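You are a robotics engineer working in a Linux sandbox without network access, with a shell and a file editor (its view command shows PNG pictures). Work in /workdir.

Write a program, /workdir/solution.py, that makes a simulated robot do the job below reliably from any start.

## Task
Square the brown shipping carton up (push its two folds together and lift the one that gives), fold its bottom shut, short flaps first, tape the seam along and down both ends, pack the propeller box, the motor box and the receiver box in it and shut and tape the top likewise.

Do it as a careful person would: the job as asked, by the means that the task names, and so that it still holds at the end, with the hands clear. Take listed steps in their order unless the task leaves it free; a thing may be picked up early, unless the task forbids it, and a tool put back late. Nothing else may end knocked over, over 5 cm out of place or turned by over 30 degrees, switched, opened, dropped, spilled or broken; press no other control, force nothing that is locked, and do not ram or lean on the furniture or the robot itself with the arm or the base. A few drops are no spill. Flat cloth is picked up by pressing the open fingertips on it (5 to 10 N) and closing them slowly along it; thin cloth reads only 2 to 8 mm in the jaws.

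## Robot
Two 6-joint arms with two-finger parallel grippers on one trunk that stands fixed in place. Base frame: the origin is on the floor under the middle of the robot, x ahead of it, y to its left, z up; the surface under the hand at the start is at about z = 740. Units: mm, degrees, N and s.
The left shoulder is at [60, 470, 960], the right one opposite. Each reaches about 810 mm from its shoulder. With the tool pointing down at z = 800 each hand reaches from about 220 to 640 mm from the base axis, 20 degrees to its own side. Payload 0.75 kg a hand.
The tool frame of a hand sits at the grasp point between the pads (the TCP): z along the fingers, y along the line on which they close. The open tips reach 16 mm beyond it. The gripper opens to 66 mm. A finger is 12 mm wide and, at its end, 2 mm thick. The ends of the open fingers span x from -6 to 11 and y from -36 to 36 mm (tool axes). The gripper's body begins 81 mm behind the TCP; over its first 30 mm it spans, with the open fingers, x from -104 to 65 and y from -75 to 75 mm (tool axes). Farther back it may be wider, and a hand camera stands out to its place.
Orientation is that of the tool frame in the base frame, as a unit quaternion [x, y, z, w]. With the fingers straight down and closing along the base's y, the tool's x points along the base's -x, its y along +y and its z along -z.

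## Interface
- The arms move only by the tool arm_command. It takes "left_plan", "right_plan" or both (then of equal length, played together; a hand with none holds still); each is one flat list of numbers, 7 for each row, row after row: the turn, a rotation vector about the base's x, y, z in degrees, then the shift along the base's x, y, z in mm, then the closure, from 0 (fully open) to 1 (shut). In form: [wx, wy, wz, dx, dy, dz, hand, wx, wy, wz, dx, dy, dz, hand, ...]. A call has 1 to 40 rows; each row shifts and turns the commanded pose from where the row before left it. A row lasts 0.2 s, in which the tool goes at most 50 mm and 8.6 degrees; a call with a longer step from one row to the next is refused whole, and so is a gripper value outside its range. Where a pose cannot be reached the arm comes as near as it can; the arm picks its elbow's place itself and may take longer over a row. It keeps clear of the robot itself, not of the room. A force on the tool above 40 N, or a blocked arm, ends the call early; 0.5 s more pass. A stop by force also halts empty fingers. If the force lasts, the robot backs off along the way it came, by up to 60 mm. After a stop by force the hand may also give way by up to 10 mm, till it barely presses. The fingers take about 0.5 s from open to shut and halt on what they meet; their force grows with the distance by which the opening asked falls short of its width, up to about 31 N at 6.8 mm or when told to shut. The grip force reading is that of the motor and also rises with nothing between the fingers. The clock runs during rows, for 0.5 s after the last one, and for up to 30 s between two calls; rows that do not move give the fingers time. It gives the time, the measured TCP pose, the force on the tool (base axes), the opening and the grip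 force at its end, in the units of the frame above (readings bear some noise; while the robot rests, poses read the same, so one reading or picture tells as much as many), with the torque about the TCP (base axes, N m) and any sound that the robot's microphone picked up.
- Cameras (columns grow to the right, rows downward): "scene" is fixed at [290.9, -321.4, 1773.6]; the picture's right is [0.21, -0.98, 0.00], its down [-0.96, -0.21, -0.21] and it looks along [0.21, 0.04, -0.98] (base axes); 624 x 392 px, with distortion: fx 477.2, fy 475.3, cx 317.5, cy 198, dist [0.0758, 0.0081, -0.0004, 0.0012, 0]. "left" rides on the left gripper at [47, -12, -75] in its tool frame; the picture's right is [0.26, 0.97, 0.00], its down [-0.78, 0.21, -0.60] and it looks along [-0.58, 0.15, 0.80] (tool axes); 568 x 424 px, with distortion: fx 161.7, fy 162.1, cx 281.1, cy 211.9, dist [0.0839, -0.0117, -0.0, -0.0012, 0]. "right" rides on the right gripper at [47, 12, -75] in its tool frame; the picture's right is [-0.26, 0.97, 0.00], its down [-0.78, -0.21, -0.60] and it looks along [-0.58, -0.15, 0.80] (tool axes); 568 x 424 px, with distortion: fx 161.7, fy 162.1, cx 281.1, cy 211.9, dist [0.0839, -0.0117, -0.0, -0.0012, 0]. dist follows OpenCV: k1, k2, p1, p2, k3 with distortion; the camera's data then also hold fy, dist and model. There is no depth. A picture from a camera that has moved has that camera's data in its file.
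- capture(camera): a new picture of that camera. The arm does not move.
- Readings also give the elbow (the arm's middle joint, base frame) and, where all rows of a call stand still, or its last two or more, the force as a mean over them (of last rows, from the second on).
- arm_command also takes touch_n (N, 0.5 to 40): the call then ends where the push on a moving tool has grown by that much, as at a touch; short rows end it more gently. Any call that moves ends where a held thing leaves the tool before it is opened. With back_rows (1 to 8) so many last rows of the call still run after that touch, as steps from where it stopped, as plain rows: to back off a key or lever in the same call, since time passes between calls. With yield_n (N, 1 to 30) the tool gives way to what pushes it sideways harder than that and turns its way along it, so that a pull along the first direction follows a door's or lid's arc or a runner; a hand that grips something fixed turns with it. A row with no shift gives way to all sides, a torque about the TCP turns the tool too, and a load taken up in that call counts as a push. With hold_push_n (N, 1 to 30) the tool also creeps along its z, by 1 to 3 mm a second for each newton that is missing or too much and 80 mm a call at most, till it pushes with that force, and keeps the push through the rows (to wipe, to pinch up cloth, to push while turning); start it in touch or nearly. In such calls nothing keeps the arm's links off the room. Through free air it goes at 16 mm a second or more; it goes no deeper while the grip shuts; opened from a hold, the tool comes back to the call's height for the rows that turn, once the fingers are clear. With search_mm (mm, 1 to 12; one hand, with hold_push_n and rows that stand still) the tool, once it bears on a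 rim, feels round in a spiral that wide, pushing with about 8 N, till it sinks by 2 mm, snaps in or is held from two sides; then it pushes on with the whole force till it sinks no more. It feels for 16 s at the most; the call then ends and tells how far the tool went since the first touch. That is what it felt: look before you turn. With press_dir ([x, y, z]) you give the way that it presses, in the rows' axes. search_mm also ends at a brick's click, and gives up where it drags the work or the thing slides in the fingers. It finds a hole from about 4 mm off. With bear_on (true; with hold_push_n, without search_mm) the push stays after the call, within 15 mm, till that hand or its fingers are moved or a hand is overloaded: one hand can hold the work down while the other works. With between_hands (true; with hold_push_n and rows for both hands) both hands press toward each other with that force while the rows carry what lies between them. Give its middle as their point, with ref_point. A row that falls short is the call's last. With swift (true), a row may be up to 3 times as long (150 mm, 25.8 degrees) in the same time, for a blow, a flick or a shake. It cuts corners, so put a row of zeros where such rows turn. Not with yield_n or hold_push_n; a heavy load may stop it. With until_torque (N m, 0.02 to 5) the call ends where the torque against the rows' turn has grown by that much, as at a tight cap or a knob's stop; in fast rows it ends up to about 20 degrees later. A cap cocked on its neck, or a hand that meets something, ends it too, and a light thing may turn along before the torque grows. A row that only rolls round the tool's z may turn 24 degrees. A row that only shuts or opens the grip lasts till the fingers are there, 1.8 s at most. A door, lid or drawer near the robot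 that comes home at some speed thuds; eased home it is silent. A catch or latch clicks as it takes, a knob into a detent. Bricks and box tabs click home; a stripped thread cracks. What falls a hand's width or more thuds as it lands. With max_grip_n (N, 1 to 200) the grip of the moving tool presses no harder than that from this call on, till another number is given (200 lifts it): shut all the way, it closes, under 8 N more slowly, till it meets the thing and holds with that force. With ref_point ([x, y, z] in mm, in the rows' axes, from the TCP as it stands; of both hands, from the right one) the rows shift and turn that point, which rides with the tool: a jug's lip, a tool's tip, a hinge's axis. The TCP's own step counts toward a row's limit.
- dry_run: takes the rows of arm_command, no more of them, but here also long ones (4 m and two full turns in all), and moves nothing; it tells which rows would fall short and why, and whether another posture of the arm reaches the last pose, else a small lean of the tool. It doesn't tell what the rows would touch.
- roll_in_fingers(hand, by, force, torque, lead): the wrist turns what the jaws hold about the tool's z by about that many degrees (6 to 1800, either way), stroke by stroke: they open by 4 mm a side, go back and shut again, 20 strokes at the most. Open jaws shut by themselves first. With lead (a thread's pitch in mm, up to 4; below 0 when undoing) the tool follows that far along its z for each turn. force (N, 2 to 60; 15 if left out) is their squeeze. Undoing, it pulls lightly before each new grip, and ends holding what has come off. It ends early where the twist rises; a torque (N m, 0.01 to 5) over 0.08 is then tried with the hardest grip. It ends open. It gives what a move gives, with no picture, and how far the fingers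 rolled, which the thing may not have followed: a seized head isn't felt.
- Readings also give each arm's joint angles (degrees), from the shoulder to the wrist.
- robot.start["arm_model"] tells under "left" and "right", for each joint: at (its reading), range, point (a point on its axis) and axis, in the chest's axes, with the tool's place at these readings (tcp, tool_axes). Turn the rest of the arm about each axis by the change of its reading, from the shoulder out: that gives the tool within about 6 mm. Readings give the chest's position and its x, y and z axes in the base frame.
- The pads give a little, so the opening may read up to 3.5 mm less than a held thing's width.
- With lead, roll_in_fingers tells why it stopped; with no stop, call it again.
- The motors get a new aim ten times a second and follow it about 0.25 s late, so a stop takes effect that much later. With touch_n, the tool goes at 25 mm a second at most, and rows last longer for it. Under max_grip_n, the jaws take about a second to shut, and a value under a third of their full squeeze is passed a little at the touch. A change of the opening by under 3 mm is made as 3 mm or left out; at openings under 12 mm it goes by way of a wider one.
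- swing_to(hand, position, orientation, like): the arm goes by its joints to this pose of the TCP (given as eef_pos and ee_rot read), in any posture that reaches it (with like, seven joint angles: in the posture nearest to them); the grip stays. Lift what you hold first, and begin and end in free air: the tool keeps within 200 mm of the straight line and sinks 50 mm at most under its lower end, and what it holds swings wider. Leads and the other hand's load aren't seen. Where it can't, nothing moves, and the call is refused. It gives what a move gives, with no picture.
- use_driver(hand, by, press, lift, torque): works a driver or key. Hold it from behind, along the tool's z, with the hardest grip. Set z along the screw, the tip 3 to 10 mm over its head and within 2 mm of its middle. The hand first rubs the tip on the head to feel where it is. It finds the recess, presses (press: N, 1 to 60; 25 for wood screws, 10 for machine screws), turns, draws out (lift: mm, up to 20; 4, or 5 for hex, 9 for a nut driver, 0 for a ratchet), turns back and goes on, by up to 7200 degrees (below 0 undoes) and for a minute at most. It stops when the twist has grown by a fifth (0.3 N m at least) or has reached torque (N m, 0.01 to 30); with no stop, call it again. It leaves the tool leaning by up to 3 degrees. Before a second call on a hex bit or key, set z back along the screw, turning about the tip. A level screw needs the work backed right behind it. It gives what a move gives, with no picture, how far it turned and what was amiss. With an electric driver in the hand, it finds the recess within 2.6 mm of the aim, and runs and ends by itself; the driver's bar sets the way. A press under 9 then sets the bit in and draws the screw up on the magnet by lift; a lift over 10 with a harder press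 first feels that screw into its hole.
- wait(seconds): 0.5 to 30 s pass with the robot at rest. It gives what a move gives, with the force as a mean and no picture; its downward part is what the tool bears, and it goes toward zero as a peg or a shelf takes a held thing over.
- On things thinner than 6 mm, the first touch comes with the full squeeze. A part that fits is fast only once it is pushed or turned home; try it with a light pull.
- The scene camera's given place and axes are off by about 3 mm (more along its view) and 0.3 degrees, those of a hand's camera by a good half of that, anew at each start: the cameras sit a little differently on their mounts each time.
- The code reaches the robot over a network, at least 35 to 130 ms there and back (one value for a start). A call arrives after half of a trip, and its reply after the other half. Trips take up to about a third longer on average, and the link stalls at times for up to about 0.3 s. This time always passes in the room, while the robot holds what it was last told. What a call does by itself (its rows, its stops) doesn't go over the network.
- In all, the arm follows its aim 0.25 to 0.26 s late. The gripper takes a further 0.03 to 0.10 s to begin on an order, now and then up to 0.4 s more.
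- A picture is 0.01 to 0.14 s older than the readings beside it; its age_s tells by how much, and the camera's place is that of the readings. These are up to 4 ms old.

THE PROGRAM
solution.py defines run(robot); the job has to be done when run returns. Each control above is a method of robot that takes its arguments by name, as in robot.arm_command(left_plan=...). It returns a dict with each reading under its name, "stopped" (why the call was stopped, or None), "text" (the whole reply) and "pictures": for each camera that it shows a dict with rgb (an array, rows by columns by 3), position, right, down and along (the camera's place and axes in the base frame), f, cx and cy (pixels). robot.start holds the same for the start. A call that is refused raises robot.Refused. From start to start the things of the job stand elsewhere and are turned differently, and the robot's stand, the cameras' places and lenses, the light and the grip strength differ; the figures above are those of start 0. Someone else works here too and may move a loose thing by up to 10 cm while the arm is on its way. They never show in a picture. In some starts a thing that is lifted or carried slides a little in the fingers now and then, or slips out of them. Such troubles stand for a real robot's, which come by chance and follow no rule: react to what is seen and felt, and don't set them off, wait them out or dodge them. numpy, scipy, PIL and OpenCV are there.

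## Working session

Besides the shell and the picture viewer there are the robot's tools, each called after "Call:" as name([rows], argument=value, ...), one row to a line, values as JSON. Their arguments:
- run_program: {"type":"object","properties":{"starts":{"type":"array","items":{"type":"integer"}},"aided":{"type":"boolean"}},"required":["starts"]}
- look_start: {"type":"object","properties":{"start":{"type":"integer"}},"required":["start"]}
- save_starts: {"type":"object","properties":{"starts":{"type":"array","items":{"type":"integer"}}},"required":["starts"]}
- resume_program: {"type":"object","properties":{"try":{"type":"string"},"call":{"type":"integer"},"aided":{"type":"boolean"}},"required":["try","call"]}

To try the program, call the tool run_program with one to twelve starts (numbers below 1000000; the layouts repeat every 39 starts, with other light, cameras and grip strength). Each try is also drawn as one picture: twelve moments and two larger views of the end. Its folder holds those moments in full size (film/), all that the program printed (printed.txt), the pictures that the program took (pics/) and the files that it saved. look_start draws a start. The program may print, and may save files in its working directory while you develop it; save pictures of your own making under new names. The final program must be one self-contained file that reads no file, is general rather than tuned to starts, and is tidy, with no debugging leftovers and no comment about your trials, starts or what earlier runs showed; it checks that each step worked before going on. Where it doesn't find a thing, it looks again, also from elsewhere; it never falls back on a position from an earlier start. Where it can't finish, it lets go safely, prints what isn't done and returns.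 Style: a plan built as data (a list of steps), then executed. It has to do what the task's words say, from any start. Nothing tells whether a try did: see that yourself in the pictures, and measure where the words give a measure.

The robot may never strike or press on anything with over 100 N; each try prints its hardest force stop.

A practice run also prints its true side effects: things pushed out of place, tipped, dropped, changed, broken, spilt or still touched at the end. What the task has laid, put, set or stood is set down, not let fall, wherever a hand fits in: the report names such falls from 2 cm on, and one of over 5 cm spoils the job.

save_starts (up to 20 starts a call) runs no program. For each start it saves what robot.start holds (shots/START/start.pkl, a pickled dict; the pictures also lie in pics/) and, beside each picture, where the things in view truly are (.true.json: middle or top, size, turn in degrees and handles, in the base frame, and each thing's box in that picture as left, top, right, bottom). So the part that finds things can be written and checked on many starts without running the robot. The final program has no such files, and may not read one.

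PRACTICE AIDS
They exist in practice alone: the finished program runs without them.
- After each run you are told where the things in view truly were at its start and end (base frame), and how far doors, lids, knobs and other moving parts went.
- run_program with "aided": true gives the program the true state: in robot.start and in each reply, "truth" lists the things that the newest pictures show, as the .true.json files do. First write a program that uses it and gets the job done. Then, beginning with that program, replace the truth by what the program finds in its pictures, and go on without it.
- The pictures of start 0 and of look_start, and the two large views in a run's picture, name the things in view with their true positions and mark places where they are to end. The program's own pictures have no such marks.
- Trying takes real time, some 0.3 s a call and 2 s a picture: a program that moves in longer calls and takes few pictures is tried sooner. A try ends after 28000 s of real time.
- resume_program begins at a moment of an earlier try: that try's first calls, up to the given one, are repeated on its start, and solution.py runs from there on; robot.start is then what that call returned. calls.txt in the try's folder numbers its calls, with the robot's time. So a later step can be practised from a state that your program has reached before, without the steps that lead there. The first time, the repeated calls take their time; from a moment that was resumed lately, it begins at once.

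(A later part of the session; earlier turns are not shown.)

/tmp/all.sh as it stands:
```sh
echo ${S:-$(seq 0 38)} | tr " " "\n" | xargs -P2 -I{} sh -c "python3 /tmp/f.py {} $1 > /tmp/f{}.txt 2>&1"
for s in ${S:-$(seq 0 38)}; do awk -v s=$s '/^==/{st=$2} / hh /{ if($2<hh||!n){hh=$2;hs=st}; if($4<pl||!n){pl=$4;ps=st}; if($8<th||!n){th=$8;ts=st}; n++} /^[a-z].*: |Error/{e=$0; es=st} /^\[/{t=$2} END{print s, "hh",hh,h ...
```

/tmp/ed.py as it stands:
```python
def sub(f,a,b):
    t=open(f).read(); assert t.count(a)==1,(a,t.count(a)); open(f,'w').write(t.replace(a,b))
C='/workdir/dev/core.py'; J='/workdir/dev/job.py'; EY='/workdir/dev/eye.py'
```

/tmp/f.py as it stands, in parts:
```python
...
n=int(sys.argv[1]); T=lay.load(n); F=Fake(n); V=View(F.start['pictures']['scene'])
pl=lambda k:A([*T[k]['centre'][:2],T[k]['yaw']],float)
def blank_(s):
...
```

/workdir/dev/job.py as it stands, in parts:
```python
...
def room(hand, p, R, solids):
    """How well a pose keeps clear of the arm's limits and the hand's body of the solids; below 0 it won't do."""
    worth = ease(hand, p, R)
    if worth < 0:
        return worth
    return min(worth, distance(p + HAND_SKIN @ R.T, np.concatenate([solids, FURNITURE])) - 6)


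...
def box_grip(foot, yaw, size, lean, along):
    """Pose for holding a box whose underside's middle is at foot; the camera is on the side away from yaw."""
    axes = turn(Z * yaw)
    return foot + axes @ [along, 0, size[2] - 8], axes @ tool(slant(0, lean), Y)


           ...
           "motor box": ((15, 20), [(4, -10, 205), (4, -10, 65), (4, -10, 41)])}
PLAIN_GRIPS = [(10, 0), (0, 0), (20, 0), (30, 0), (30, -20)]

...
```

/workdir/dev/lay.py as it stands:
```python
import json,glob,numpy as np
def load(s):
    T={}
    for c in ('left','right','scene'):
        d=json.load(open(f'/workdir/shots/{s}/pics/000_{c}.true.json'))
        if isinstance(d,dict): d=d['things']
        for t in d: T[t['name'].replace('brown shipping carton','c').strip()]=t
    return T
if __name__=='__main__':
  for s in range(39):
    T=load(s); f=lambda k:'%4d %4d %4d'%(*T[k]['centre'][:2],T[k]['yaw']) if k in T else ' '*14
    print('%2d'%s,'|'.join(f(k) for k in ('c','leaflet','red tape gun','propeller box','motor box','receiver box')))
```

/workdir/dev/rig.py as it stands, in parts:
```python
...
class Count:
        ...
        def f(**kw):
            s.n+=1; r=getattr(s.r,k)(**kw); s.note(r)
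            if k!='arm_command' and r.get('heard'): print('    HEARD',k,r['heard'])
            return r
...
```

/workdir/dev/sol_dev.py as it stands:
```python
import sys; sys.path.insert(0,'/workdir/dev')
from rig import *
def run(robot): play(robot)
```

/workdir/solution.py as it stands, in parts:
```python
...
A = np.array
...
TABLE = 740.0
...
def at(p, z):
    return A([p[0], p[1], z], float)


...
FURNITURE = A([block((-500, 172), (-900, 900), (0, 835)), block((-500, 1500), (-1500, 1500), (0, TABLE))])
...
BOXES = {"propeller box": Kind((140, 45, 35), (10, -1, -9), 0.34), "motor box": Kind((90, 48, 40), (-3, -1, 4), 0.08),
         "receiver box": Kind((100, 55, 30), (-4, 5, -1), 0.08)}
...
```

Call:
run_program(starts=[61,55])

```text
start 61: the program ran to its end; ended at 95 s after 64 calls; force stops 0; side effects: none; picture: runs/088_start61/film.png
truly, at the start (base frame, mm): propeller box middle [423.0, 168.0, 757.0], turned 67.0 degrees; brown shipping carton inside top [292.0, -70.0, 828.0], turned -102.0 degrees; motor box middle [226.0, 160.0, 760.0], turned -127.0 degrees; receiver box middle [558.0, 172.0, 755.0], turned -63.0 degrees; red tape gun middle [475.0, -531.0, 769.0], turned -15.0 degrees; brown shipping carton right top flap middle [383.0, -298.0, 745.0], turned to -0.0 degrees (shut 90.0, open 0.0); brown shipping carton back top flap middle [394.0, -264.0, 752.0], turned to 0.0 degrees (shut 90.0, open 0.0); brown shipping carton left bottom flap middle [255.0, -27.0, 749.0], turned to 0.0 degrees (shut 90.0, open 0.0); brown shipping carton right wall middle [295.0, -280.0, 745.0], turned to 2.0 degrees (shut 90.0, open 0.0); brown shipping carton left wall middle [343.0, -45.0, 749.0], turned to 2.0 degrees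 (shut 90.0, open 0.0); brown shipping carton back wall middle [302.0, -245.0, 752.0], turned to 178.0 degrees (shut 90.0, open 0.0); brown shipping carton front bottom flap middle [244.0, -60.0, 742.0], turned to 0.0 degrees (shut 90.0, open 0.0); brown shipping carton left top flap middle [431.0, -63.0, 749.0], turned to 0.0 degrees (shut 90.0, open 0.0); brown shipping carton back bottom flap middle [210.0, -227.0, 752.0], turned to 0.0 degrees (shut 90.0, open 0.0); brown shipping carton front top flap middle [428.0, -98.0, 742.0], turned to 0.0 degrees (shut 90.0, open 0.0); leaflet middle [606.0, -152.0, 873.0], turned -87.0 degrees
truly, at the end (base frame, mm): propeller box middle [423.0, 168.0, 757.0], turned 67.0 degrees; brown shipping carton inside top [292.0, -70.0, 828.0], turned -102.0 degrees; motor box middle [226.0, 160.0, 760.0], turned -127.0 degrees; receiver box middle [558.0, 172.0, 755.0], turned -63.0 degrees; brown shipping carton right wall middle [295.0, -280.0, 745.0], turned to 2.0 degrees (shut 90.0, open 0.0); brown shipping carton right bottom flap middle [207.0, -262.0, 745.0], turned to -0.0 degrees (shut 90.0, open 0.0); brown shipping carton back wall middle [302.0, -245.0, 752.0], turned to 178.0 degrees (shut 90.0, open 0.0); brown shipping carton back bottom flap middle [210.0, -227.0, 752.0], turned to 0.0 degrees (shut 90.0, open 0.0); brown shipping carton back top flap middle [394.0, -264.0, 752.0], turned to 0.0 degrees (shut 90.0, open 0.0); red tape gun middle [475.0, -531.0, 769.0], turned -15.0 degrees
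truly, parts that move: brown shipping carton right top flap turns from 90 (shut) to 0 (open) degrees: -0 at the start, -0 to -0 on the way, -0 at the end; brown shipping carton back top flap turns from 90 (shut) to 0 (open) degrees: 0 at the start, 0 to 0 on the way, 0 at the end; brown shipping carton left bottom flap turns from 90 (shut) to 0 (open) degrees: 0 at the start, 0 to 0 on the way, 0 at the end; brown shipping carton right wall turns from 90 (shut) to 0 (open) degrees: 2 at the start, 2 to 2 on the way, 2 at the end; brown shipping carton left wall turns from 90 (shut) to 0 (open) degrees: 2 at the start, 2 to 2 on the way, 2 at the end; brown shipping carton back wall turns from 90 (shut) to 0 (open) degrees: 178 at the start, 178 to 178 on the way, 178 at the end; brown shipping carton front bottom flap turns from 90 (shut) to 0 (open) degrees: 0 at the start, 0 to 0 on the way, 0 at the end; brown shipping carton left top flap turns from 90 (shut) to 0 (open) degrees: 0 at the start, 0 to 0 on the way, 0 at the end
Done: calibrate the arms
Done: find the things
Done: make room
set the boxes aside: the motor box is out of reach
set the boxes aside: the motor box is out of reach
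set the boxes aside: the motor box is out of reach
set the boxes aside: the motor box is out of reach
Not done: set the boxes aside; open the flat carton; square the carton up; fold the bottom's short flaps; shut and tape the bottom; turn the carton over; spread the top's long flaps; pack the receiver box; pack the propeller box; pack the motor box; fold the top's short flaps; shut and tape the top; put the tape gun back and clear the hands

start 55: the program ran to its end; ended at 902 s after 505 calls; force stops 0; side effects: none; picture: runs/088_start55/film.png
truly, at the start (base frame, mm): propeller box middle [420.0, 71.0, 757.0], turned 91.0 degrees; brown shipping carton inside top [401.0, -143.0, 828.0], turned -95.0 degrees; motor box middle [560.0, 254.0, 760.0], turned 120.0 degrees; receiver box middle [617.0, 50.0, 755.0], turned 80.0 degrees; brown shipping carton left bottom flap middle [359.0, -104.0, 749.0], turned to 0.0 degrees (shut 90.0, open 0.0); brown shipping carton front bottom flap middle [352.0, -139.0, 742.0], turned to 0.0 degrees (shut 90.0, open 0.0); brown shipping carton left wall middle [448.0, -112.0, 749.0], turned to 2.0 degrees (shut 90.0, open 0.0); brown shipping carton back bottom flap middle [338.0, -308.0, 752.0], turned to 0.0 degrees (shut 90.0, open 0.0); brown shipping carton back wall middle [431.0, -316.0, 752.0], turned to 178.0 degrees (shut 90.0, open 0.0); brown shipping carton left top flap middle [538.0, -120.0, 749.0], turned to 0.0 degrees (shut 90.0, open 0.0); brown shipping carton front top flap middle [539.0, -155.0, 742.0], turned to 0.0 degrees (shut 90.0, open 0.0); brown shipping carton back top flap middle [525.0, -324.0, 752.0], turned to 0.0 degrees (shut 90.0, open 0.0)
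truly, at the end (base frame, mm): brown shipping carton middle [422.0, -22.0, 792.0], turned -20.0 degrees; brown shipping carton back wall middle [367.0, -187.0, 792.0], turned to 92.2 degrees (shut 90.0, open 0.0); brown shipping carton back top flap middle [382.0, -146.0, 843.0], turned to 90.1 degrees (shut 90.0, open 0.0); brown shipping carton left top flap middle [321.0, -76.0, 835.0], turned to 95.0 degrees (shut 90.0, open 0.0); brown shipping carton right top flap middle [468.0, -133.0, 837.0], turned to 93.1 degrees (shut 90.0, open 0.0); red tape gun middle [525.0, -570.0, 769.0], turned 16.0 degrees
truly, parts that move: brown shipping carton left bottom flap turns from 90 (shut) to 0 (open) degrees: 0 at the start, -1.7 to 158.7 on the way, 89.8 at the end; brown shipping carton front bottom flap turns from 90 (shut) to 0 (open) degrees: 0 at the start, -7.1 to 90.4 on the way, 90 at the end; brown shipping carton left wall turns from 90 (shut) to 0 (open) degrees: 2 at the start, 2 to 134.9 on the way, 87.8 at the end; brown shipping carton back bottom flap turns from 90 (shut) to 0 (open) degrees: 0 at the start, -57.7 to 90.4 on the way, 90 at the end; brown shipping carton back wall turns from 90 (shut) to 0 (open) degrees: 178 at the start, 45.1 to 178 on the way, 92.2 at the end; brown shipping carton left top flap turns from 90 (shut) to 0 (open) degrees: 0 at the start, -1.3 to 161.9 on the way, 95 at the end; brown shipping carton front top flap turns from 90 (shut) to 0 (open) degrees: 0 at the start, -65.1 to 90.4 on the way, 90.4 at the end; brown shipping carton back top flap turns from 90 (shut) to 0 (open) degrees: 0 at the start, -63.9 to 90.4 on the way, 90.1 at the end
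Done: calibrate the arms
Done: find the things
Done: make room
Done: set the boxes aside
open the flat carton: the hands do not hold both flaps
Done: open the flat carton
Done: square the carton up
Done: fold the bottom's short flaps
Done: shut and tape the bottom
Done: turn the carton over
Done: spread the top's long flaps
Done: pack the receiver box
Done: pack the propeller box
Done: pack the motor box
Done: fold the top's short flaps
Done: shut and tape the top
Done: put the tape gun back and clear the hands
```

```bash
cd /workdir; cp solution.py dev/solution_088.py; cat > /tmp/g.py <<'E'
import sys; sys.path.insert(0,'/workdir/dev')
from job import *
import lay
np.set_printoptions(precision=0,suppress=True,linewidth=170)
G=[(10,0),(0,0),(20,0),(30,0),(30,-20),(20,-24),(10,-24),(40,-24),(0,-24)]
for n in range(39):
    T=lay.load(n)
    for name in BOXES:
        if name not in T: print(n,'no',name); continue
        pl=A([*T[name]['centre'][:2],T[name]['yaw']],float)
        if pl[0]>300: continue
        r=[max(room('left',*box_grip(at(pl-[8,0,0],TABLE),yaw,BOXES[name].size,*g),FURNITURE) for yaw in (pl[2],pl[2]+180)) for g in G]
        print(n,name,pl,A(r))
E
python3 /tmp/g.py; nproc
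```

```text
10 motor box [300. 200.  53.] [28. 29. 31. 36. 38. 32. 28. 32. 29.]
14 motor box [250.  88. 174.] [35. 27. 31. 26. 24. 29. 33. 18. 31.]
22 motor box [ 226.  160. -127.] [-6. -6. -6. -6.  4. -0. -6. 13. -6.]
30 motor box [296.  14. -94.] [29. 25. 25. 17. 16. 23. 32. 18. 28.]
2
```

```bash
cd /workdir; python3 - <<'E'
import sys; sys.path.insert(0,'/tmp')
from ed import *
sub(J,"(30, 0), (30, -20)]","(30, 0), (30, -20), (40, -24)]")
sub('/tmp/f.py',"pl=lambda k:A([*T[k]['centre'][:2],T[k]['yaw']],float)","import os; rng=np.random.default_rng([n,int(os.environ.get('NOISE',0))]); SH=rng.normal(size=3)*[6,6,1]*('NOISE' in os.environ)\npl=lambda k:A([*T[k]['centre'][:2],T[k]['yaw']],float)+SH")
E
time NOISE=1 sh /tmp/all.sh 3 | awk '{print $1,$11,$12,$13,$14,$15,$16,$17,$18,$19,$20,$21,$22,$23}' | tr '\n' ';'; for k in 2 3 4 5; do NOISE=$k S=22 sh /tmp/all.sh 12; done
```

```text
0 145s]            ;1 87s]            ;2 86s]            ;3 91s]            ;4 90s]            ;5 97s]            ;6 92s]            ;7 96s]            ;8 87s]            ;9 83s]            ;10 92s]            ;11 81s]            ;12 92s]            ;13 103s]            ;14 96s]            ;15 82s]            ;16 102s]            ;17 82s]            ;18 108s]            ;19 129s]            ;20 86s]            ;21 91s]            ;22 109s]            ;23 107s]            ;24 94s]            ;25 75s]            ;26 74s]            ;27 107s]            ;28 91s]            ;29 111s]            ;30 105s]            ;31 84s]            ;32 78s]            ;33 83s]            ;34 82s]            ;35 92s]            ;36 122s]            ;37 109s]            ;38 123s]            ;22 hh 11 catch_flap plat 10 catch_flap leaf -32 make_room 549s]  
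22 hh 11 catch_flap plat 10 catch_flap leaf -32 make_room 549s]  
22 hh 11 catch_flap plat 10 catch_flap leaf -32 make_room 549s]  
22 hh 11 catch_flap plat 10 catch_flap leaf -32 make_room 548s]  
real	1m4.519s
user	1m59.469s
sys	0m4.939s
```

```bash
cd /workdir; cp dev/sol_dev.py solution.py
```

```text
(no output)
```

Call:
run_program(starts=[61,22,55,20,21,24,25,26,28,29], aided=true)

```text
start 61: the program ran to its end; ended at 64 s after 37 calls; force stops 0; side effects: none; picture: runs/089_start61/film.png
truly, at the start (base frame, mm): propeller box middle [423.0, 168.0, 757.0], turned 67.0 degrees; brown shipping carton inside top [292.0, -70.0, 828.0], turned -102.0 degrees; motor box middle [226.0, 160.0, 760.0], turned -127.0 degrees; receiver box middle [558.0, 172.0, 755.0], turned -63.0 degrees; red tape gun middle [475.0, -531.0, 769.0], turned -15.0 degrees; brown shipping carton right top flap middle [383.0, -298.0, 745.0], turned to -0.0 degrees (shut 90.0, open 0.0); brown shipping carton back top flap middle [394.0, -264.0, 752.0], turned to 0.0 degrees (shut 90.0, open 0.0); brown shipping carton left bottom flap middle [255.0, -27.0, 749.0], turned to 0.0 degrees (shut 90.0, open 0.0); brown shipping carton right wall middle [295.0, -280.0, 745.0], turned to 2.0 degrees (shut 90.0, open 0.0); brown shipping carton left wall middle [343.0, -45.0, 749.0], turned to 2.0 degrees (shut 90.0, open 0.0); brown shipping carton back wall middle [302.0, -245.0, 752.0], turned to 178.0 degrees (shut 90.0, open 0.0); brown shipping carton front bottom flap middle [244.0, -60.0, 742.0], turned to 0.0 degrees (shut 90.0, open 0.0); brown shipping carton left top flap middle [431.0, -63.0, 749.0], turned to 0.0 degrees (shut 90.0, open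 0.0); brown shipping carton back bottom flap middle [210.0, -227.0, 752.0], turned to 0.0 degrees (shut 90.0, open 0.0); brown shipping carton front top flap middle [428.0, -98.0, 742.0], turned to 0.0 degrees (shut 90.0, open 0.0); leaflet middle [606.0, -152.0, 873.0], turned -87.0 degrees
truly, at the end (base frame, mm): propeller box middle [423.0, 168.0, 757.0], turned 67.0 degrees; brown shipping carton inside top [292.0, -70.0, 828.0], turned -102.0 degrees; motor box middle [226.0, 160.0, 760.0], turned -127.0 degrees; receiver box middle [558.0, 172.0, 755.0], turned -63.0 degrees; brown shipping carton right wall middle [295.0, -280.0, 745.0], turned to 2.0 degrees (shut 90.0, open 0.0); brown shipping carton right bottom flap middle [207.0, -262.0, 745.0], turned to -0.0 degrees (shut 90.0, open 0.0); brown shipping carton back wall middle [302.0, -245.0, 752.0], turned to 178.0 degrees (shut 90.0, open 0.0); brown shipping carton right top flap middle [383.0, -298.0, 745.0], turned to -0.0 degrees (shut 90.0, open 0.0); brown shipping carton back bottom flap middle [210.0, -227.0, 752.0], turned to 0.0 degrees (shut 90.0, open 0.0); brown shipping carton back top flap middle [394.0, -264.0, 752.0], turned to 0.0 degrees (shut 90.0, open 0.0); red tape gun middle [475.0, -531.0, 769.0], turned -15.0 degrees
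truly, parts that move: brown shipping carton right top flap turns from 90 (shut) to 0 (open) degrees: -0 at the start, -0 to -0 on the way, -0 at the end; brown shipping carton back top flap turns from 90 (shut) to 0 (open) degrees: 0 at the start, 0 to 0 on the way, 0 at the end; brown shipping carton left bottom flap turns from 90 (shut) to 0 (open) degrees: 0 at the start, 0 to 0 on the way, 0 at the end; brown shipping carton right wall turns from 90 (shut) to 0 (open) degrees: 2 at the start, 2 to 2 on the way, 2 at the end; brown shipping carton left wall turns from 90 (shut) to 0 (open) degrees: 2 at the start, 2 to 2 on the way, 2 at the end; brown shipping carton back wall turns from 90 (shut) to 0 (open) degrees: 178 at the start, 178 to 178 on the way, 178 at the end; brown shipping carton front bottom flap turns from 90 (shut) to 0 (open) degrees: 0 at the start, 0 to 0 on the way, 0 at the end; brown shipping carton left top flap turns from 90 (shut) to 0 (open) degrees: 0 at the start, 0 to 0 on the way, 0 at the end

start 22: the program ran to its end; ended at 840 s after 472 calls; force stops 0; side effects: none; picture: runs/089_start22/film.png
truly, at the start (base frame, mm): brown shipping carton middle [336.0, -79.0, 742.0], turned -102.0 degrees; propeller box middle [423.0, 168.0, 757.0], turned 67.0 degrees; brown shipping carton inside top [292.0, -70.0, 828.0], turned -102.0 degrees; motor box middle [226.0, 160.0, 760.0], turned -127.0 degrees; receiver box middle [558.0, 172.0, 755.0], turned -63.0 degrees; red tape gun middle [475.0, -531.0, 769.0], turned -15.0 degrees; brown shipping carton right top flap middle [383.0, -298.0, 745.0], turned to -0.0 degrees (shut 90.0, open 0.0); brown shipping carton back top flap middle [394.0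, -264.0, 752.0], turned to 0.0 degrees (shut 90.0, open 0.0); brown shipping carton right wall middle [295.0, -280.0, 745.0], turned to 2.0 degrees (shut 90.0, open 0.0); brown shipping carton back wall middle [302.0, -245.0, 752.0], turned to 178.0 degrees (shut 90.0, open 0.0); brown shipping carton left wall middle [343.0, -45.0, 749.0], turned to 2.0 degrees (shut 90.0, open 0.0); brown shipping carton left bottom flap middle [255.0, -27.0, 749.0], turned to 0.0 degrees (shut 90.0, open 0.0); brown shipping carton left top flap middle [431.0, -63.0, 749.0], turned to 0.0 degrees (shut 90.0, open 0.0); brown shipping carton front bottom flap middle [244.0, -60.0, 742.0], turned to 0.0 degrees (shut 90.0, open 0.0); brown shipping carton back bottom flap middle [210.0, -227.0, 752.0], turned to 0.0 degrees (shut 90.0, open 0.0); brown shipping carton front top flap middle [428.0, -98.0, 742.0], turned to 0.0 degrees (shut 90.0, open 0.0)
truly, at the end (base frame, mm): brown shipping carton middle [399.0, -27.0, 792.0], turned -21.0 degrees; brown shipping carton back wall middle [343.0, -192.0, 792.0], turned to 92.3 degrees (shut 90.0, open 0.0); brown shipping carton back top flap middle [358.0, -151.0, 843.0], turned to 90.2 degrees (shut 90.0, open 0.0); red tape gun middle [476.0, -524.0, 769.0], turned -14.0 degrees; brown shipping carton right top flap middle [444.0, -139.0, 837.0], turned to 93.2 degrees (shut 90.0, open 0.0); brown shipping carton left top flap middle [298.0, -80.0, 837.0], turned to 92.6 degrees (shut 90.0, open 0.0); brown shipping carton back bottom flap middle [358.0, -151.0, 742.0], turned to 90.0 degrees (shut 90.0, open 0.0)
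truly, parts that move: brown shipping carton right top flap turns from 90 (shut) to 0 (open) degrees: -0 at the start, -0 to 158.8 on the way, 93.2 at the end; brown shipping carton back top flap turns from 90 (shut) to 0 (open) degrees: 0 at the start, -63.6 to 90.4 on the way, 90.2 at the end; brown shipping carton right wall turns from 90 (shut) to 0 (open) degrees: 2 at the start, 2 to 135 on the way, 87.7 at the end; brown shipping carton back wall turns from 90 (shut) to 0 (open) degrees: 178 at the start, 45 to 178 on the way, 92.3 at the end; brown shipping carton left wall turns from 90 (shut) to 0 (open) degrees: 2 at the start, 2 to 135 on the way, 87.7 at the end; brown shipping carton left bottom flap turns from 90 (shut) to 0 (open) degrees: 0 at the start, -0.4 to 156.2 on the way, 89.8 at the end; brown shipping carton left top flap turns from 90 (shut) to 0 (open) degrees: 0 at the start, -1 to 158 on the way, 92.6 at the end; brown shipping carton front bottom flap turns from 90 (shut) to 0 (open) degrees: 0 at the start, -8 to 90.3 on the way, 90 at the end

start 55: the program ran to its end; ended at 129 s after 82 calls; force stops 0; side effects: spares gps is still touched; picture: runs/089_start55/film.png
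truly, at the start (base frame, mm): propeller box middle [420.0, 71.0, 757.0], turned 91.0 degrees; brown shipping carton inside top [401.0, -143.0, 828.0], turned -95.0 degrees; motor box middle [560.0, 254.0, 760.0], turned 120.0 degrees; receiver box middle [617.0, 50.0, 755.0], turned 80.0 degrees; brown shipping carton left bottom flap middle [359.0, -104.0, 749.0], turned to 0.0 degrees (shut 90.0, open 0.0); brown shipping carton front bottom flap middle [352.0, -139.0, 742.0], turned to 0.0 degrees (shut 90.0, open 0.0); brown shipping carton left wall middle [448.0, -112.0, 749.0], turned to 2.0 degrees (shut 90.0, open 0.0); brown shipping carton back bottom flap middle [338.0, -308.0, 752.0], turned to 0.0 degrees (shut 90.0, open 0.0); brown shipping carton back wall middle [431.0, -316.0, 752.0], turned to 178.0 degrees (shut 90.0, open 0.0); brown shipping carton left top flap middle [538.0, -120.0, 749.0], turned to 0.0 degrees (shut 90.0, open 0.0); brown shipping carton front top flap middle [539.0, -155.0, 742.0], turned to 0.0 degrees (shut 90.0, open 0.0); brown shipping carton back top flap middle [525.0, -324.0, 752.0], turned to 0.0 degrees (shut 90.0, open 0.0)
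truly, at the end (base frame, mm): brown shipping carton middle [445.0, -147.0, 742.0], turned -95.0 degrees; propeller box middle [379.0, 288.0, 757.0], turned 179.0 degrees; brown shipping carton inside top [401.0, -143.0, 828.0], turned -95.0 degrees; motor box middle [510.0, 287.0, 760.0], turned 180.0 degrees; receiver box middle [544.0, 132.0, 1071.0], turned 87.0 degrees; brown shipping carton left top flap middle [538.0, -120.0, 749.0], turned to 0.0 degrees (shut 90.0, open 0.0); brown shipping carton left wall middle [448.0, -112.0, 749.0], turned to 2.0 degrees (shut 90.0, open 0.0)
truly, parts that move: brown shipping carton left bottom flap turns from 90 (shut) to 0 (open) degrees: 0 at the start, 0 to 0 on the way, 0 at the end; brown shipping carton front bottom flap turns from 90 (shut) to 0 (open) degrees: 0 at the start, 0 to 0 on the way, 0 at the end; brown shipping carton left wall turns from 90 (shut) to 0 (open) degrees: 2 at the start, 2 to 2 on the way, 2 at the end; brown shipping carton back bottom flap turns from 90 (shut) to 0 (open) degrees: 0 at the start, 0 to 0 on the way, 0 at the end; brown shipping carton back wall turns from 90 (shut) to 0 (open) degrees: 178 at the start, 178 to 178 on the way, 178 at the end; brown shipping carton left top flap turns from 90 (shut) to 0 (open) degrees: 0 at the start, 0 to 0 on the way, 0 at the end; brown shipping carton front top flap turns from 90 (shut) to 0 (open) degrees: 0 at the start, 0 to 0 on the way, 0 at the end; brown shipping carton back top flap turns from 90 (shut) to 0 (open) degrees: 0 at the start, 0 to 0 on the way, 0 at the end

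start 20: the program ran to its end; ended at 829 s after 481 calls; force stops 0; side effects: none; picture: runs/089_start20/film.png
truly, at the start (base frame, mm): brown shipping carton middle [369.0, 26.0, 742.0], turned -88.0 degrees; propeller box middle [461.0, 244.0, 757.0], turned 28.0 degrees; brown shipping carton inside top [325.0, 25.0, 828.0], turned -88.0 degrees; motor box middle [336.0, 242.0, 760.0], turned 80.0 degrees; receiver box middle [619.0, 235.0, 755.0], turned -159.0 degrees; brown shipping carton back wall middle [376.0, -143.0, 752.0], turned to 178.0 degrees (shut 90.0, open 0.0); brown shipping carton back bottom flap middle [282.0, -147.0, 752.0], turned to 0.0 degrees (shut 90.0, open 0.0); brown shipping carton left wall middle [368.0, 62.0, 749.0], turned to 2.0 degrees (shut 90.0, open 0.0); brown shipping carton front bottom flap middle [276.0, 23.0, 742.0], turned to 0.0 degrees (shut 90.0, open 0.0); brown shipping carton left bottom flap middle [278.0, 58.0, 749.0], turned to 0.0 degrees (shut 90.0, open 0.0); brown shipping carton back top flap middle [470.0, -140.0, 752.0], turned to 0.0 degrees (shut 90.0, open 0.0); brown shipping carton front top flap middle [463.0, 30.0, 742.0], turned to 0.0 degrees (shut 90.0, open 0.0); brown shipping carton left top flap middle [458.0, 65.0, 749.0], turned to 0.0 degrees (shut 90.0, open 0.0); leaflet middle [751.0, -116.0, 873.0], turned -73.0 degrees
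truly, at the end (base frame, mm): brown shipping carton middle [392.0, -16.0, 792.0], turned -20.0 degrees; brown shipping carton back wall middle [340.0, -182.0, 792.0], turned to 92.3 degrees (shut 90.0, open 0.0); brown shipping carton back top flap middle [354.0, -141.0, 843.0], turned to 90.1 degrees (shut 90.0, open 0.0); red tape gun middle [482.0, -473.0, 769.0], turned -12.0 degrees; brown shipping carton right top flap middle [440.0, -127.0, 837.0], turned to 93.1 degrees (shut 90.0, open 0.0); brown shipping carton left top flap middle [292.0, -71.0, 835.0], turned to 94.8 degrees (shut 90.0, open 0.0)
truly, parts that move: brown shipping carton back wall turns from 90 (shut) to 0 (open) degrees: 178 at the start, 45 to 178 on the way, 92.3 at the end; brown shipping carton back bottom flap turns from 90 (shut) to 0 (open) degrees: 0 at the start, -65.5 to 90.4 on the way, 90 at the end; brown shipping carton left wall turns from 90 (shut) to 0 (open) degrees: 2 at the start, 2 to 135 on the way, 87.7 at the end; brown shipping carton front bottom flap turns from 90 (shut) to 0 (open) degrees: 0 at the start, -6.9 to 90.3 on the way, 90 at the end; brown shipping carton left bottom flap turns from 90 (shut) to 0 (open) degrees: 0 at the start, -1.3 to 158.4 on the way, 89.8 at the end; brown shipping carton back top flap turns from 90 (shut) to 0 (open) degrees: 0 at the start, -64.2 to 90.4 on the way, 90.1 at the end; brown shipping carton front top flap turns from 90 (shut) to 0 (open) degrees: 0 at the start, -65.5 to 90.4 on the way, 90.4 at the end; brown shipping carton left top flap turns from 90 (shut) to 0 (open) degrees: 0 at the start, -1 to 161.5 on the way, 94.8 at the end

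start 21: the program ran to its end; ended at 897 s after 483 calls; force stops 0; side effects: none; picture: runs/089_start21/film.png
truly, at the start (base frame, mm): propeller box middle [563.0, 48.0, 757.0], turned -73.0 degrees; brown shipping carton inside top [436.0, -167.0, 828.0], turned -111.0 degrees; motor box middle [343.0, 32.0, 760.0], turned 65.0 degrees; receiver box middle [571.0, 180.0, 755.0], turned -161.0 degrees; brown shipping carton back bottom flap middle [330.0, -308.0, 752.0], turned to 0.0 degrees (shut 90.0, open 0.0); brown shipping carton front bottom flap middle [390.0, -149.0, 742.0], turned to 0.0 degrees (shut 90.0, open 0.0); brown shipping carton left bottom flap middle [406.0, -118.0, 749.0], turned to 0.0 degrees (shut 90.0, open 0.0); brown shipping carton back wall middle [418.0, -341.0, 752.0], turned to 178.0 degrees (shut 90.0, open 0.0); brown shipping carton left wall middle [490.0, -150.0, 749.0], turned to 2.0 degrees (shut 90.0, open 0.0); brown shipping carton back top flap middle [506.0, -375.0, 752.0], turned to 0.0 degrees (shut 90.0, open 0.0); brown shipping carton front top flap middle [566.0, -216.0, 742.0], turned to 0.0 degrees (shut 90.0, open 0.0); brown shipping carton left top flap middle [575.0, -181.0, 749.0], turned to 0.0 degrees (shut 90.0, open 0.0); red tape gun middle [442.0, -565.0, 769.0], turned 8.0 degrees
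truly, at the end (base frame, mm): brown shipping carton middle [393.0, -18.0, 792.0], turned -20.0 degrees; brown shipping carton back wall middle [339.0, -183.0, 792.0], turned to 92.3 degrees (shut 90.0, open 0.0); brown shipping carton back top flap middle [354.0, -142.0, 843.0], turned to 90.2 degrees (shut 90.0, open 0.0); red tape gun middle [450.0, -561.0, 769.0], turned 9.0 degrees; brown shipping carton right top flap middle [440.0, -129.0, 837.0], turned to 93.5 degrees (shut 90.0, open 0.0); brown shipping carton left top flap middle [293.0, -71.0, 835.0], turned to 95.3 degrees (shut 90.0, open 0.0)
truly, parts that move: brown shipping carton back bottom flap turns from 90 (shut) to 0 (open) degrees: 0 at the start, -61.8 to 90.4 on the way, 90 at the end; brown shipping carton front bottom flap turns from 90 (shut) to 0 (open) degrees: 0 at the start, -6.4 to 90.3 on the way, 90 at the end; brown shipping carton left bottom flap turns from 90 (shut) to 0 (open) degrees: 0 at the start, -0.7 to 158.4 on the way, 89.8 at the end; brown shipping carton back wall turns from 90 (shut) to 0 (open) degrees: 178 at the start, 45 to 178 on the way, 92.3 at the end; brown shipping carton left wall turns from 90 (shut) to 0 (open) degrees: 2 at the start, 2 to 135 on the way, 87.7 at the end; brown shipping carton back top flap turns from 90 (shut) to 0 (open) degrees: 0 at the start, -64 to 90.4 on the way, 90.2 at the end; brown shipping carton front top flap turns from 90 (shut) to 0 (open) degrees: 0 at the start, -64.4 to 90.4 on the way, 90.4 at the end; brown shipping carton left top flap turns from 90 (shut) to 0 (open) degrees: 0 at the start, -1.3 to 162.1 on the way, 95.3 at the end

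start 24: the program ran to its end; ended at 835 s after 465 calls; force stops 0; side effects: none; picture: runs/089_start24/film.png
truly, at the start (base frame, mm): brown shipping carton middle [400.0, -160.0, 742.0], turned -94.0 degrees; propeller box middle [335.0, 30.0, 757.0], turned 0.0 degrees; brown shipping carton inside top [355.0, -157.0, 828.0], turned -94.0 degrees; motor box middle [320.0, 174.0, 760.0], turned 79.0 degrees; receiver box middle [479.0, 129.0, 755.0], turned -58.0 degrees; brown shipping carton left bottom flap middle [313.0, -119.0, 749.0], turned to 0.0 degrees (shut 90.0, open 0.0); brown shipping carton front bottom flap middle [306.0, -154.0, 742.0], turned to 0.0 degrees (shut 90.0, open 0.0); brown shipping carton left wall middle [402.0, -125.0, 749.0], turned to 2.0 degrees (shut 90.0, open 0.0); brown shipping carton back bottom flap middle [295.0, -324.0, 752.0], turned to 0.0 degrees (shut 90.0, open 0.0); brown shipping carton back wall middle [389.0, -330.0, 752.0], turned to 178.0 degrees (shut 90.0, open 0.0); brown shipping carton left top flap middle [492.0, -131.0, 749.0], turned to 0.0 degrees (shut 90.0, open 0.0); brown shipping carton front top flap middle [494.0, -166.0, 742.0], turned to 0.0 degrees (shut 90.0, open 0.0); brown shipping carton back top flap middle [483.0, -336.0, 752.0], turned to 0.0 degrees (shut 90.0, open 0.0)
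truly, at the end (base frame, mm): brown shipping carton middle [394.0, -21.0, 792.0], turned -20.0 degrees; red tape gun middle [455.0, -586.0, 769.0], turned 17.0 degrees; brown shipping carton back wall middle [339.0, -186.0, 792.0], turned to 92.3 degrees (shut 90.0, open 0.0)
truly, parts that move: brown shipping carton left bottom flap turns from 90 (shut) to 0 (open) degrees: 0 at the start, -1.4 to 158.6 on the way, 89.8 at the end; brown shipping carton front bottom flap turns from 90 (shut) to 0 (open) degrees: 0 at the start, -7 to 90.4 on the way, 90 at the end; brown shipping carton left wall turns from 90 (shut) to 0 (open) degrees: 2 at the start, 2 to 135 on the way, 87.7 at the end; brown shipping carton back bottom flap turns from 90 (shut) to 0 (open) degrees: 0 at the start, -61.3 to 90.4 on the way, 90 at the end; brown shipping carton back wall turns from 90 (shut) to 0 (open) degrees: 178 at the start, 45 to 178 on the way, 92.3 at the end; brown shipping carton left top flap turns from 90 (shut) to 0 (open) degrees: 0 at the start, -1.3 to 162.1 on the way, 95.3 at the end; brown shipping carton front top flap turns from 90 (shut) to 0 (open) degrees: 0 at the start, -65.2 to 90.4 on the way, 90.4 at the end; brown shipping carton back top flap turns from 90 (shut) to 0 (open) degrees: 0 at the start, -63.9 to 90.4 on the way, 90.2 at the end

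start 25: the program ran to its end; ended at 809 s after 461 calls; force stops 0; side effects: none; picture: runs/089_start25/film.png
truly, at the start (base frame, mm): brown shipping carton middle [496.0, -22.0, 742.0], turned -94.0 degrees; propeller box middle [405.0, 236.0, 757.0], turned -135.0 degrees; brown shipping carton inside top [452.0, -19.0, 828.0], turned -94.0 degrees; motor box middle [308.0, 76.0, 760.0], turned -116.0 degrees; receiver box middle [609.0, 184.0, 755.0], turned -19.0 degrees; brown shipping carton left bottom flap middle [409.0, 19.0, 749.0], turned to 0.0 degrees (shut 90.0, open 0.0); brown shipping carton front bottom flap middle [402.0, -16.0, 742.0], turned to 0.0 degrees (shut 90.0, open 0.0); brown shipping carton left wall middle [498.0, 13.0, 749.0], turned to 2.0 degrees (shut 90.0, open 0.0); brown shipping carton back bottom flap middle [391.0, -185.0, 752.0], turned to 0.0 degrees (shut 90.0, open 0.0); brown shipping carton back wall middle [485.0, -192.0, 752.0], turned to 178.0 degrees (shut 90.0, open 0.0); brown shipping carton left top flap middle [588.0, 7.0, 749.0], turned to 0.0 degrees (shut 90.0, open 0.0); brown shipping carton front top flap middle [590.0, -29.0, 742.0], turned to 0.0 degrees (shut 90.0, open 0.0)
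truly, at the end (base frame, mm): brown shipping carton middle [392.0, -20.0, 792.0], turned -20.0 degrees; brown shipping carton back wall middle [340.0, -186.0, 792.0], turned to 92.2 degrees (shut 90.0, open 0.0); brown shipping carton back top flap middle [354.0, -145.0, 843.0], turned to 90.2 degrees (shut 90.0, open 0.0); red tape gun middle [499.0, -506.0, 769.0], turned -8.0 degrees; brown shipping carton right top flap middle [440.0, -131.0, 837.0], turned to 93.0 degrees (shut 90.0, open 0.0); brown shipping carton left top flap middle [292.0, -75.0, 835.0], turned to 95.8 degrees (shut 90.0, open 0.0)
truly, parts that move: brown shipping carton left bottom flap turns from 90 (shut) to 0 (open) degrees: 0 at the start, -1.8 to 158.6 on the way, 89.8 at the end; brown shipping carton front bottom flap turns from 90 (shut) to 0 (open) degrees: 0 at the start, -6 to 90.4 on the way, 90 at the end; brown shipping carton left wall turns from 90 (shut) to 0 (open) degrees: 2 at the start, 2 to 135 on the way, 87.8 at the end; brown shipping carton back bottom flap turns from 90 (shut) to 0 (open) degrees: 0 at the start, -62.3 to 90.4 on the way, 90 at the end; brown shipping carton back wall turns from 90 (shut) to 0 (open) degrees: 178 at the start, 45 to 178 on the way, 92.2 at the end; brown shipping carton left top flap turns from 90 (shut) to 0 (open) degrees: 0 at the start, -1.3 to 163.3 on the way, 95.8 at the end; brown shipping carton front top flap turns from 90 (shut) to 0 (open) degrees: 0 at the start, -63.5 to 90.4 on the way, 90.4 at the end; brown shipping carton back top flap turns from 90 (shut) to 0 (open) degrees: 0 at the start, -64.7 to 90.4 on the way, 90.2 at the end

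start 26: the program ran to its end; ended at 881 s after 510 calls; force stops 0; side effects: none; picture: runs/089_start26/film.png
truly, at the start (base frame, mm): brown shipping carton middle [459.0, -86.0, 742.0], turned -75.0 degrees; propeller box middle [460.0, 173.0, 757.0], turned 167.0 degrees; brown shipping carton inside top [416.0, -98.0, 828.0], turned -75.0 degrees; motor box middle [307.0, 135.0, 760.0], turned -66.0 degrees; receiver box middle [650.0, 148.0, 755.0], turned 3.0 degrees; brown shipping carton front bottom flap middle [369.0, -111.0, 742.0], turned to 0.0 degrees (shut 90.0, open 0.0); brown shipping carton left bottom flap middle [363.0, -76.0, 749.0], turned to 0.0 degrees (shut 90.0, open 0.0); brown shipping carton back bottom flap middle [413.0, -275.0, 752.0], turned to 0.0 degrees (shut 90.0, open 0.0); brown shipping carton left wall middle [450.0, -53.0, 749.0], turned to 2.0 degrees (shut 90.0, open 0.0); brown shipping carton back wall middle [504.0, -250.0, 752.0], turned to 178.0 degrees (shut 90.0, open 0.0); brown shipping carton left top flap middle [537.0, -29.0, 749.0], turned to 0.0 degrees (shut 90.0, open 0.0); brown shipping carton front top flap middle [550.0, -62.0, 742.0], turned to 0.0 degrees (shut 90.0, open 0.0); brown shipping carton back top flap middle [594.0, -226.0, 752.0], turned to 0.0 degrees (shut 90.0, open 0.0)
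truly, at the end (base frame, mm): brown shipping carton middle [396.0, -17.0, 792.0], turned -20.0 degrees; brown shipping carton back wall middle [342.0, -182.0, 792.0], turned to 92.3 degrees (shut 90.0, open 0.0); red tape gun middle [462.0, -517.0, 769.0], turned 5.0 degrees; brown shipping carton back top flap middle [357.0, -142.0, 843.0], turned to 90.2 degrees (shut 90.0, open 0.0); brown shipping carton right top flap middle [443.0, -128.0, 837.0], turned to 93.5 degrees (shut 90.0, open 0.0); brown shipping carton left top flap middle [296.0, -71.0, 834.0], turned to 96.2 degrees (shut 90.0, open 0.0)
truly, parts that move: brown shipping carton front bottom flap turns from 90 (shut) to 0 (open) degrees: 0 at the start, -5.8 to 90.3 on the way, 90 at the end; brown shipping carton left bottom flap turns from 90 (shut) to 0 (open) degrees: 0 at the start, 0 to 152.1 on the way, 89.8 at the end; brown shipping carton back bottom flap turns from 90 (shut) to 0 (open) degrees: 0 at the start, -61.5 to 90.4 on the way, 90 at the end; brown shipping carton left wall turns from 90 (shut) to 0 (open) degrees: 2 at the start, 2 to 135 on the way, 87.7 at the end; brown shipping carton back wall turns from 90 (shut) to 0 (open) degrees: 178 at the start, 45 to 178 on the way, 92.3 at the end; brown shipping carton left top flap turns from 90 (shut) to 0 (open) degrees: 0 at the start, -1 to 163.8 on the way, 96.2 at the end; brown shipping carton front top flap turns from 90 (shut) to 0 (open) degrees: 0 at the start, -63.1 to 90.4 on the way, 90.4 at the end; brown shipping carton back top flap turns from 90 (shut) to 0 (open) degrees: 0 at the start, -63.7 to 90.5 on the way, 90.2 at the end

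start 28: the program ran to its end; ended at 819 s after 458 calls; force stops 0; side effects: none; picture: runs/089_start28/film.png
truly, at the start (base frame, mm): brown shipping carton middle [292.0, -133.0, 742.0], turned -76.0 degrees; propeller box middle [397.0, 110.0, 757.0], turned -96.0 degrees; brown shipping carton inside top [249.0, -144.0, 828.0], turned -76.0 degrees; motor box middle [302.0, 191.0, 760.0], turned 69.0 degrees; receiver box middle [511.0, 20.0, 755.0], turned 180.0 degrees; brown shipping carton left wall middle [284.0, -99.0, 749.0], turned to 2.0 degrees (shut 90.0, open 0.0); brown shipping carton left top flap middle [371.0, -78.0, 749.0], turned to 0.0 degrees (shut 90.0, open 0.0); brown shipping carton back wall middle [333.0, -298.0, 752.0], turned to 178.0 degrees (shut 90.0, open 0.0); brown shipping carton left bottom flap middle [197.0, -121.0, 749.0], turned to 0.0 degrees (shut 90.0, open 0.0); brown shipping carton front top flap middle [383.0, -111.0, 742.0], turned to 0.0 degrees (shut 90.0, open 0.0); brown shipping carton front bottom flap middle [201.0, -156.0, 742.0], turned to 0.0 degrees (shut 90.0, open 0.0); brown shipping carton back top flap middle [424.0, -276.0, 752.0], turned to 0.0 degrees (shut 90.0, open 0.0); brown shipping carton back bottom flap middle [242.0, -321.0, 752.0], turned to 0.0 degrees (shut 90.0, open 0.0)
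truly, at the end (base frame, mm): brown shipping carton middle [397.0, -25.0, 792.0], turned -20.0 degrees; red tape gun middle [415.0, -580.0, 769.0], turned 15.0 degrees; brown shipping carton back wall middle [343.0, -190.0, 792.0], turned to 91.8 degrees (shut 90.0, open 0.0)
truly, parts that move: brown shipping carton left wall turns from 90 (shut) to 0 (open) degrees: 2 at the start, 2 to 135 on the way, 88.2 at the end; brown shipping carton left top flap turns from 90 (shut) to 0 (open) degrees: 0 at the start, -1.3 to 155.9 on the way, 92.1 at the end; brown shipping carton back wall turns from 90 (shut) to 0 (open) degrees: 178 at the start, 45 to 178 on the way, 91.8 at the end; brown shipping carton left bottom flap turns from 90 (shut) to 0 (open) degrees: 0 at the start, -0.7 to 158.8 on the way, 89.8 at the end; brown shipping carton front top flap turns from 90 (shut) to 0 (open) degrees: 0 at the start, -62.8 to 90.4 on the way, 90.3 at the end; brown shipping carton front bottom flap turns from 90 (shut) to 0 (open) degrees: 0 at the start, -6.6 to 90.4 on the way, 90 at the end; brown shipping carton back top flap turns from 90 (shut) to 0 (open) degrees: 0 at the start, -63.4 to 90.5 on the way, 90.2 at the end; brown shipping carton back bottom flap turns from 90 (shut) to 0 (open) degrees: 0 at the start, -61.1 to 90.5 on the way, 90 at the end

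start 29: the program ran to its end; ended at 120 s after 71 calls; force stops 0; side effects: spares gps is still touched; picture: runs/089_start29/film.png
truly, at the start (base frame, mm): brown shipping carton middle [435.0, -155.0, 742.0], turned -90.0 degrees; propeller box middle [376.0, 180.0, 757.0], turned 4.0 degrees; brown shipping carton inside top [390.0, -155.0, 828.0], turned -90.0 degrees; motor box middle [456.0, 53.0, 760.0], turned 74.0 degrees; receiver box middle [642.0, 71.0, 755.0], turned -21.0 degrees; brown shipping carton back bottom flap middle [341.0, -325.0, 752.0], turned to 0.0 degrees (shut 90.0, open 0.0); brown shipping carton back wall middle [435.0, -325.0, 752.0], turned to 178.0 degrees (shut 90.0, open 0.0); brown shipping carton right bottom flap middle [345.0, -360.0, 745.0], turned to -0.0 degrees (shut 90.0, open 0.0); brown shipping carton right wall middle [435.0, -360.0, 745.0], turned to 2.0 degrees (shut 90.0, open 0.0); brown shipping carton front bottom flap middle [341.0, -155.0, 742.0], turned to 0.0 degrees (shut 90.0, open 0.0); brown shipping carton left bottom flap middle [345.0, -120.0, 749.0], turned to 0.0 degrees (shut 90.0, open 0.0); brown shipping carton back top flap middle [529.0, -325.0, 752.0], turned to 0.0 degrees (shut 90.0, open 0.0); brown shipping carton left wall middle [435.0, -120.0, 749.0], turned to 2.0 degrees (shut 90.0, open 0.0); brown shipping carton right top flap middle [525.0, -360.0, 745.0], turned to -0.0 degrees (shut 90.0, open 0.0); brown shipping carton front top flap middle [529.0, -155.0, 742.0], turned to 0.0 degrees (shut 90.0, open 0.0); brown shipping carton left top flap middle [525.0, -120.0, 749.0], turned to 0.0 degrees (shut 90.0, open 0.0)
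truly, at the end (base frame, mm): propeller box middle [383.0, 288.0, 757.0], turned -180.0 degrees; brown shipping carton inside top [390.0, -155.0, 828.0], turned -90.0 degrees; motor box middle [515.0, 288.0, 760.0], turned -180.0 degrees; receiver box middle [587.0, 95.0, 1063.0], turned -20.0 degrees; brown shipping carton left top flap middle [525.0, -120.0, 749.0], turned to 0.0 degrees (shut 90.0, open 0.0); brown shipping carton left wall middle [435.0, -120.0, 749.0], turned to 2.0 degrees (shut 90.0, open 0.0); brown shipping carton front top flap middle [529.0, -155.0, 742.0], turned to 0.0 degrees (shut 90.0, open 0.0); brown shipping carton left bottom flap middle [345.0, -120.0, 749.0], turned to 0.0 degrees (shut 90.0, open 0.0)
truly, parts that move: brown shipping carton back bottom flap turns from 90 (shut) to 0 (open) degrees: 0 at the start, 0 to 0 on the way, 0 at the end; brown shipping carton back wall turns from 90 (shut) to 0 (open) degrees: 178 at the start, 178 to 178 on the way, 178 at the end; brown shipping carton right bottom flap turns from 90 (shut) to 0 (open) degrees: -0 at the start, -0 to -0 on the way, -0 at the end; brown shipping carton right wall turns from 90 (shut) to 0 (open) degrees: 2 at the start, 2 to 2 on the way, 2 at the end; brown shipping carton front bottom flap turns from 90 (shut) to 0 (open) degrees: 0 at the start, 0 to 0 on the way, 0 at the end; brown shipping carton left bottom flap turns from 90 (shut) to 0 (open) degrees: 0 at the start, 0 to 0 on the way, 0 at the end; brown shipping carton back top flap turns from 90 (shut) to 0 (open) degrees: 0 at the start, 0 to 0 on the way, 0 at the end; brown shipping carton left wall turns from 90 (shut) to 0 (open) degrees: 2 at the start, 2 to 2 on the way, 2 at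 the end
```

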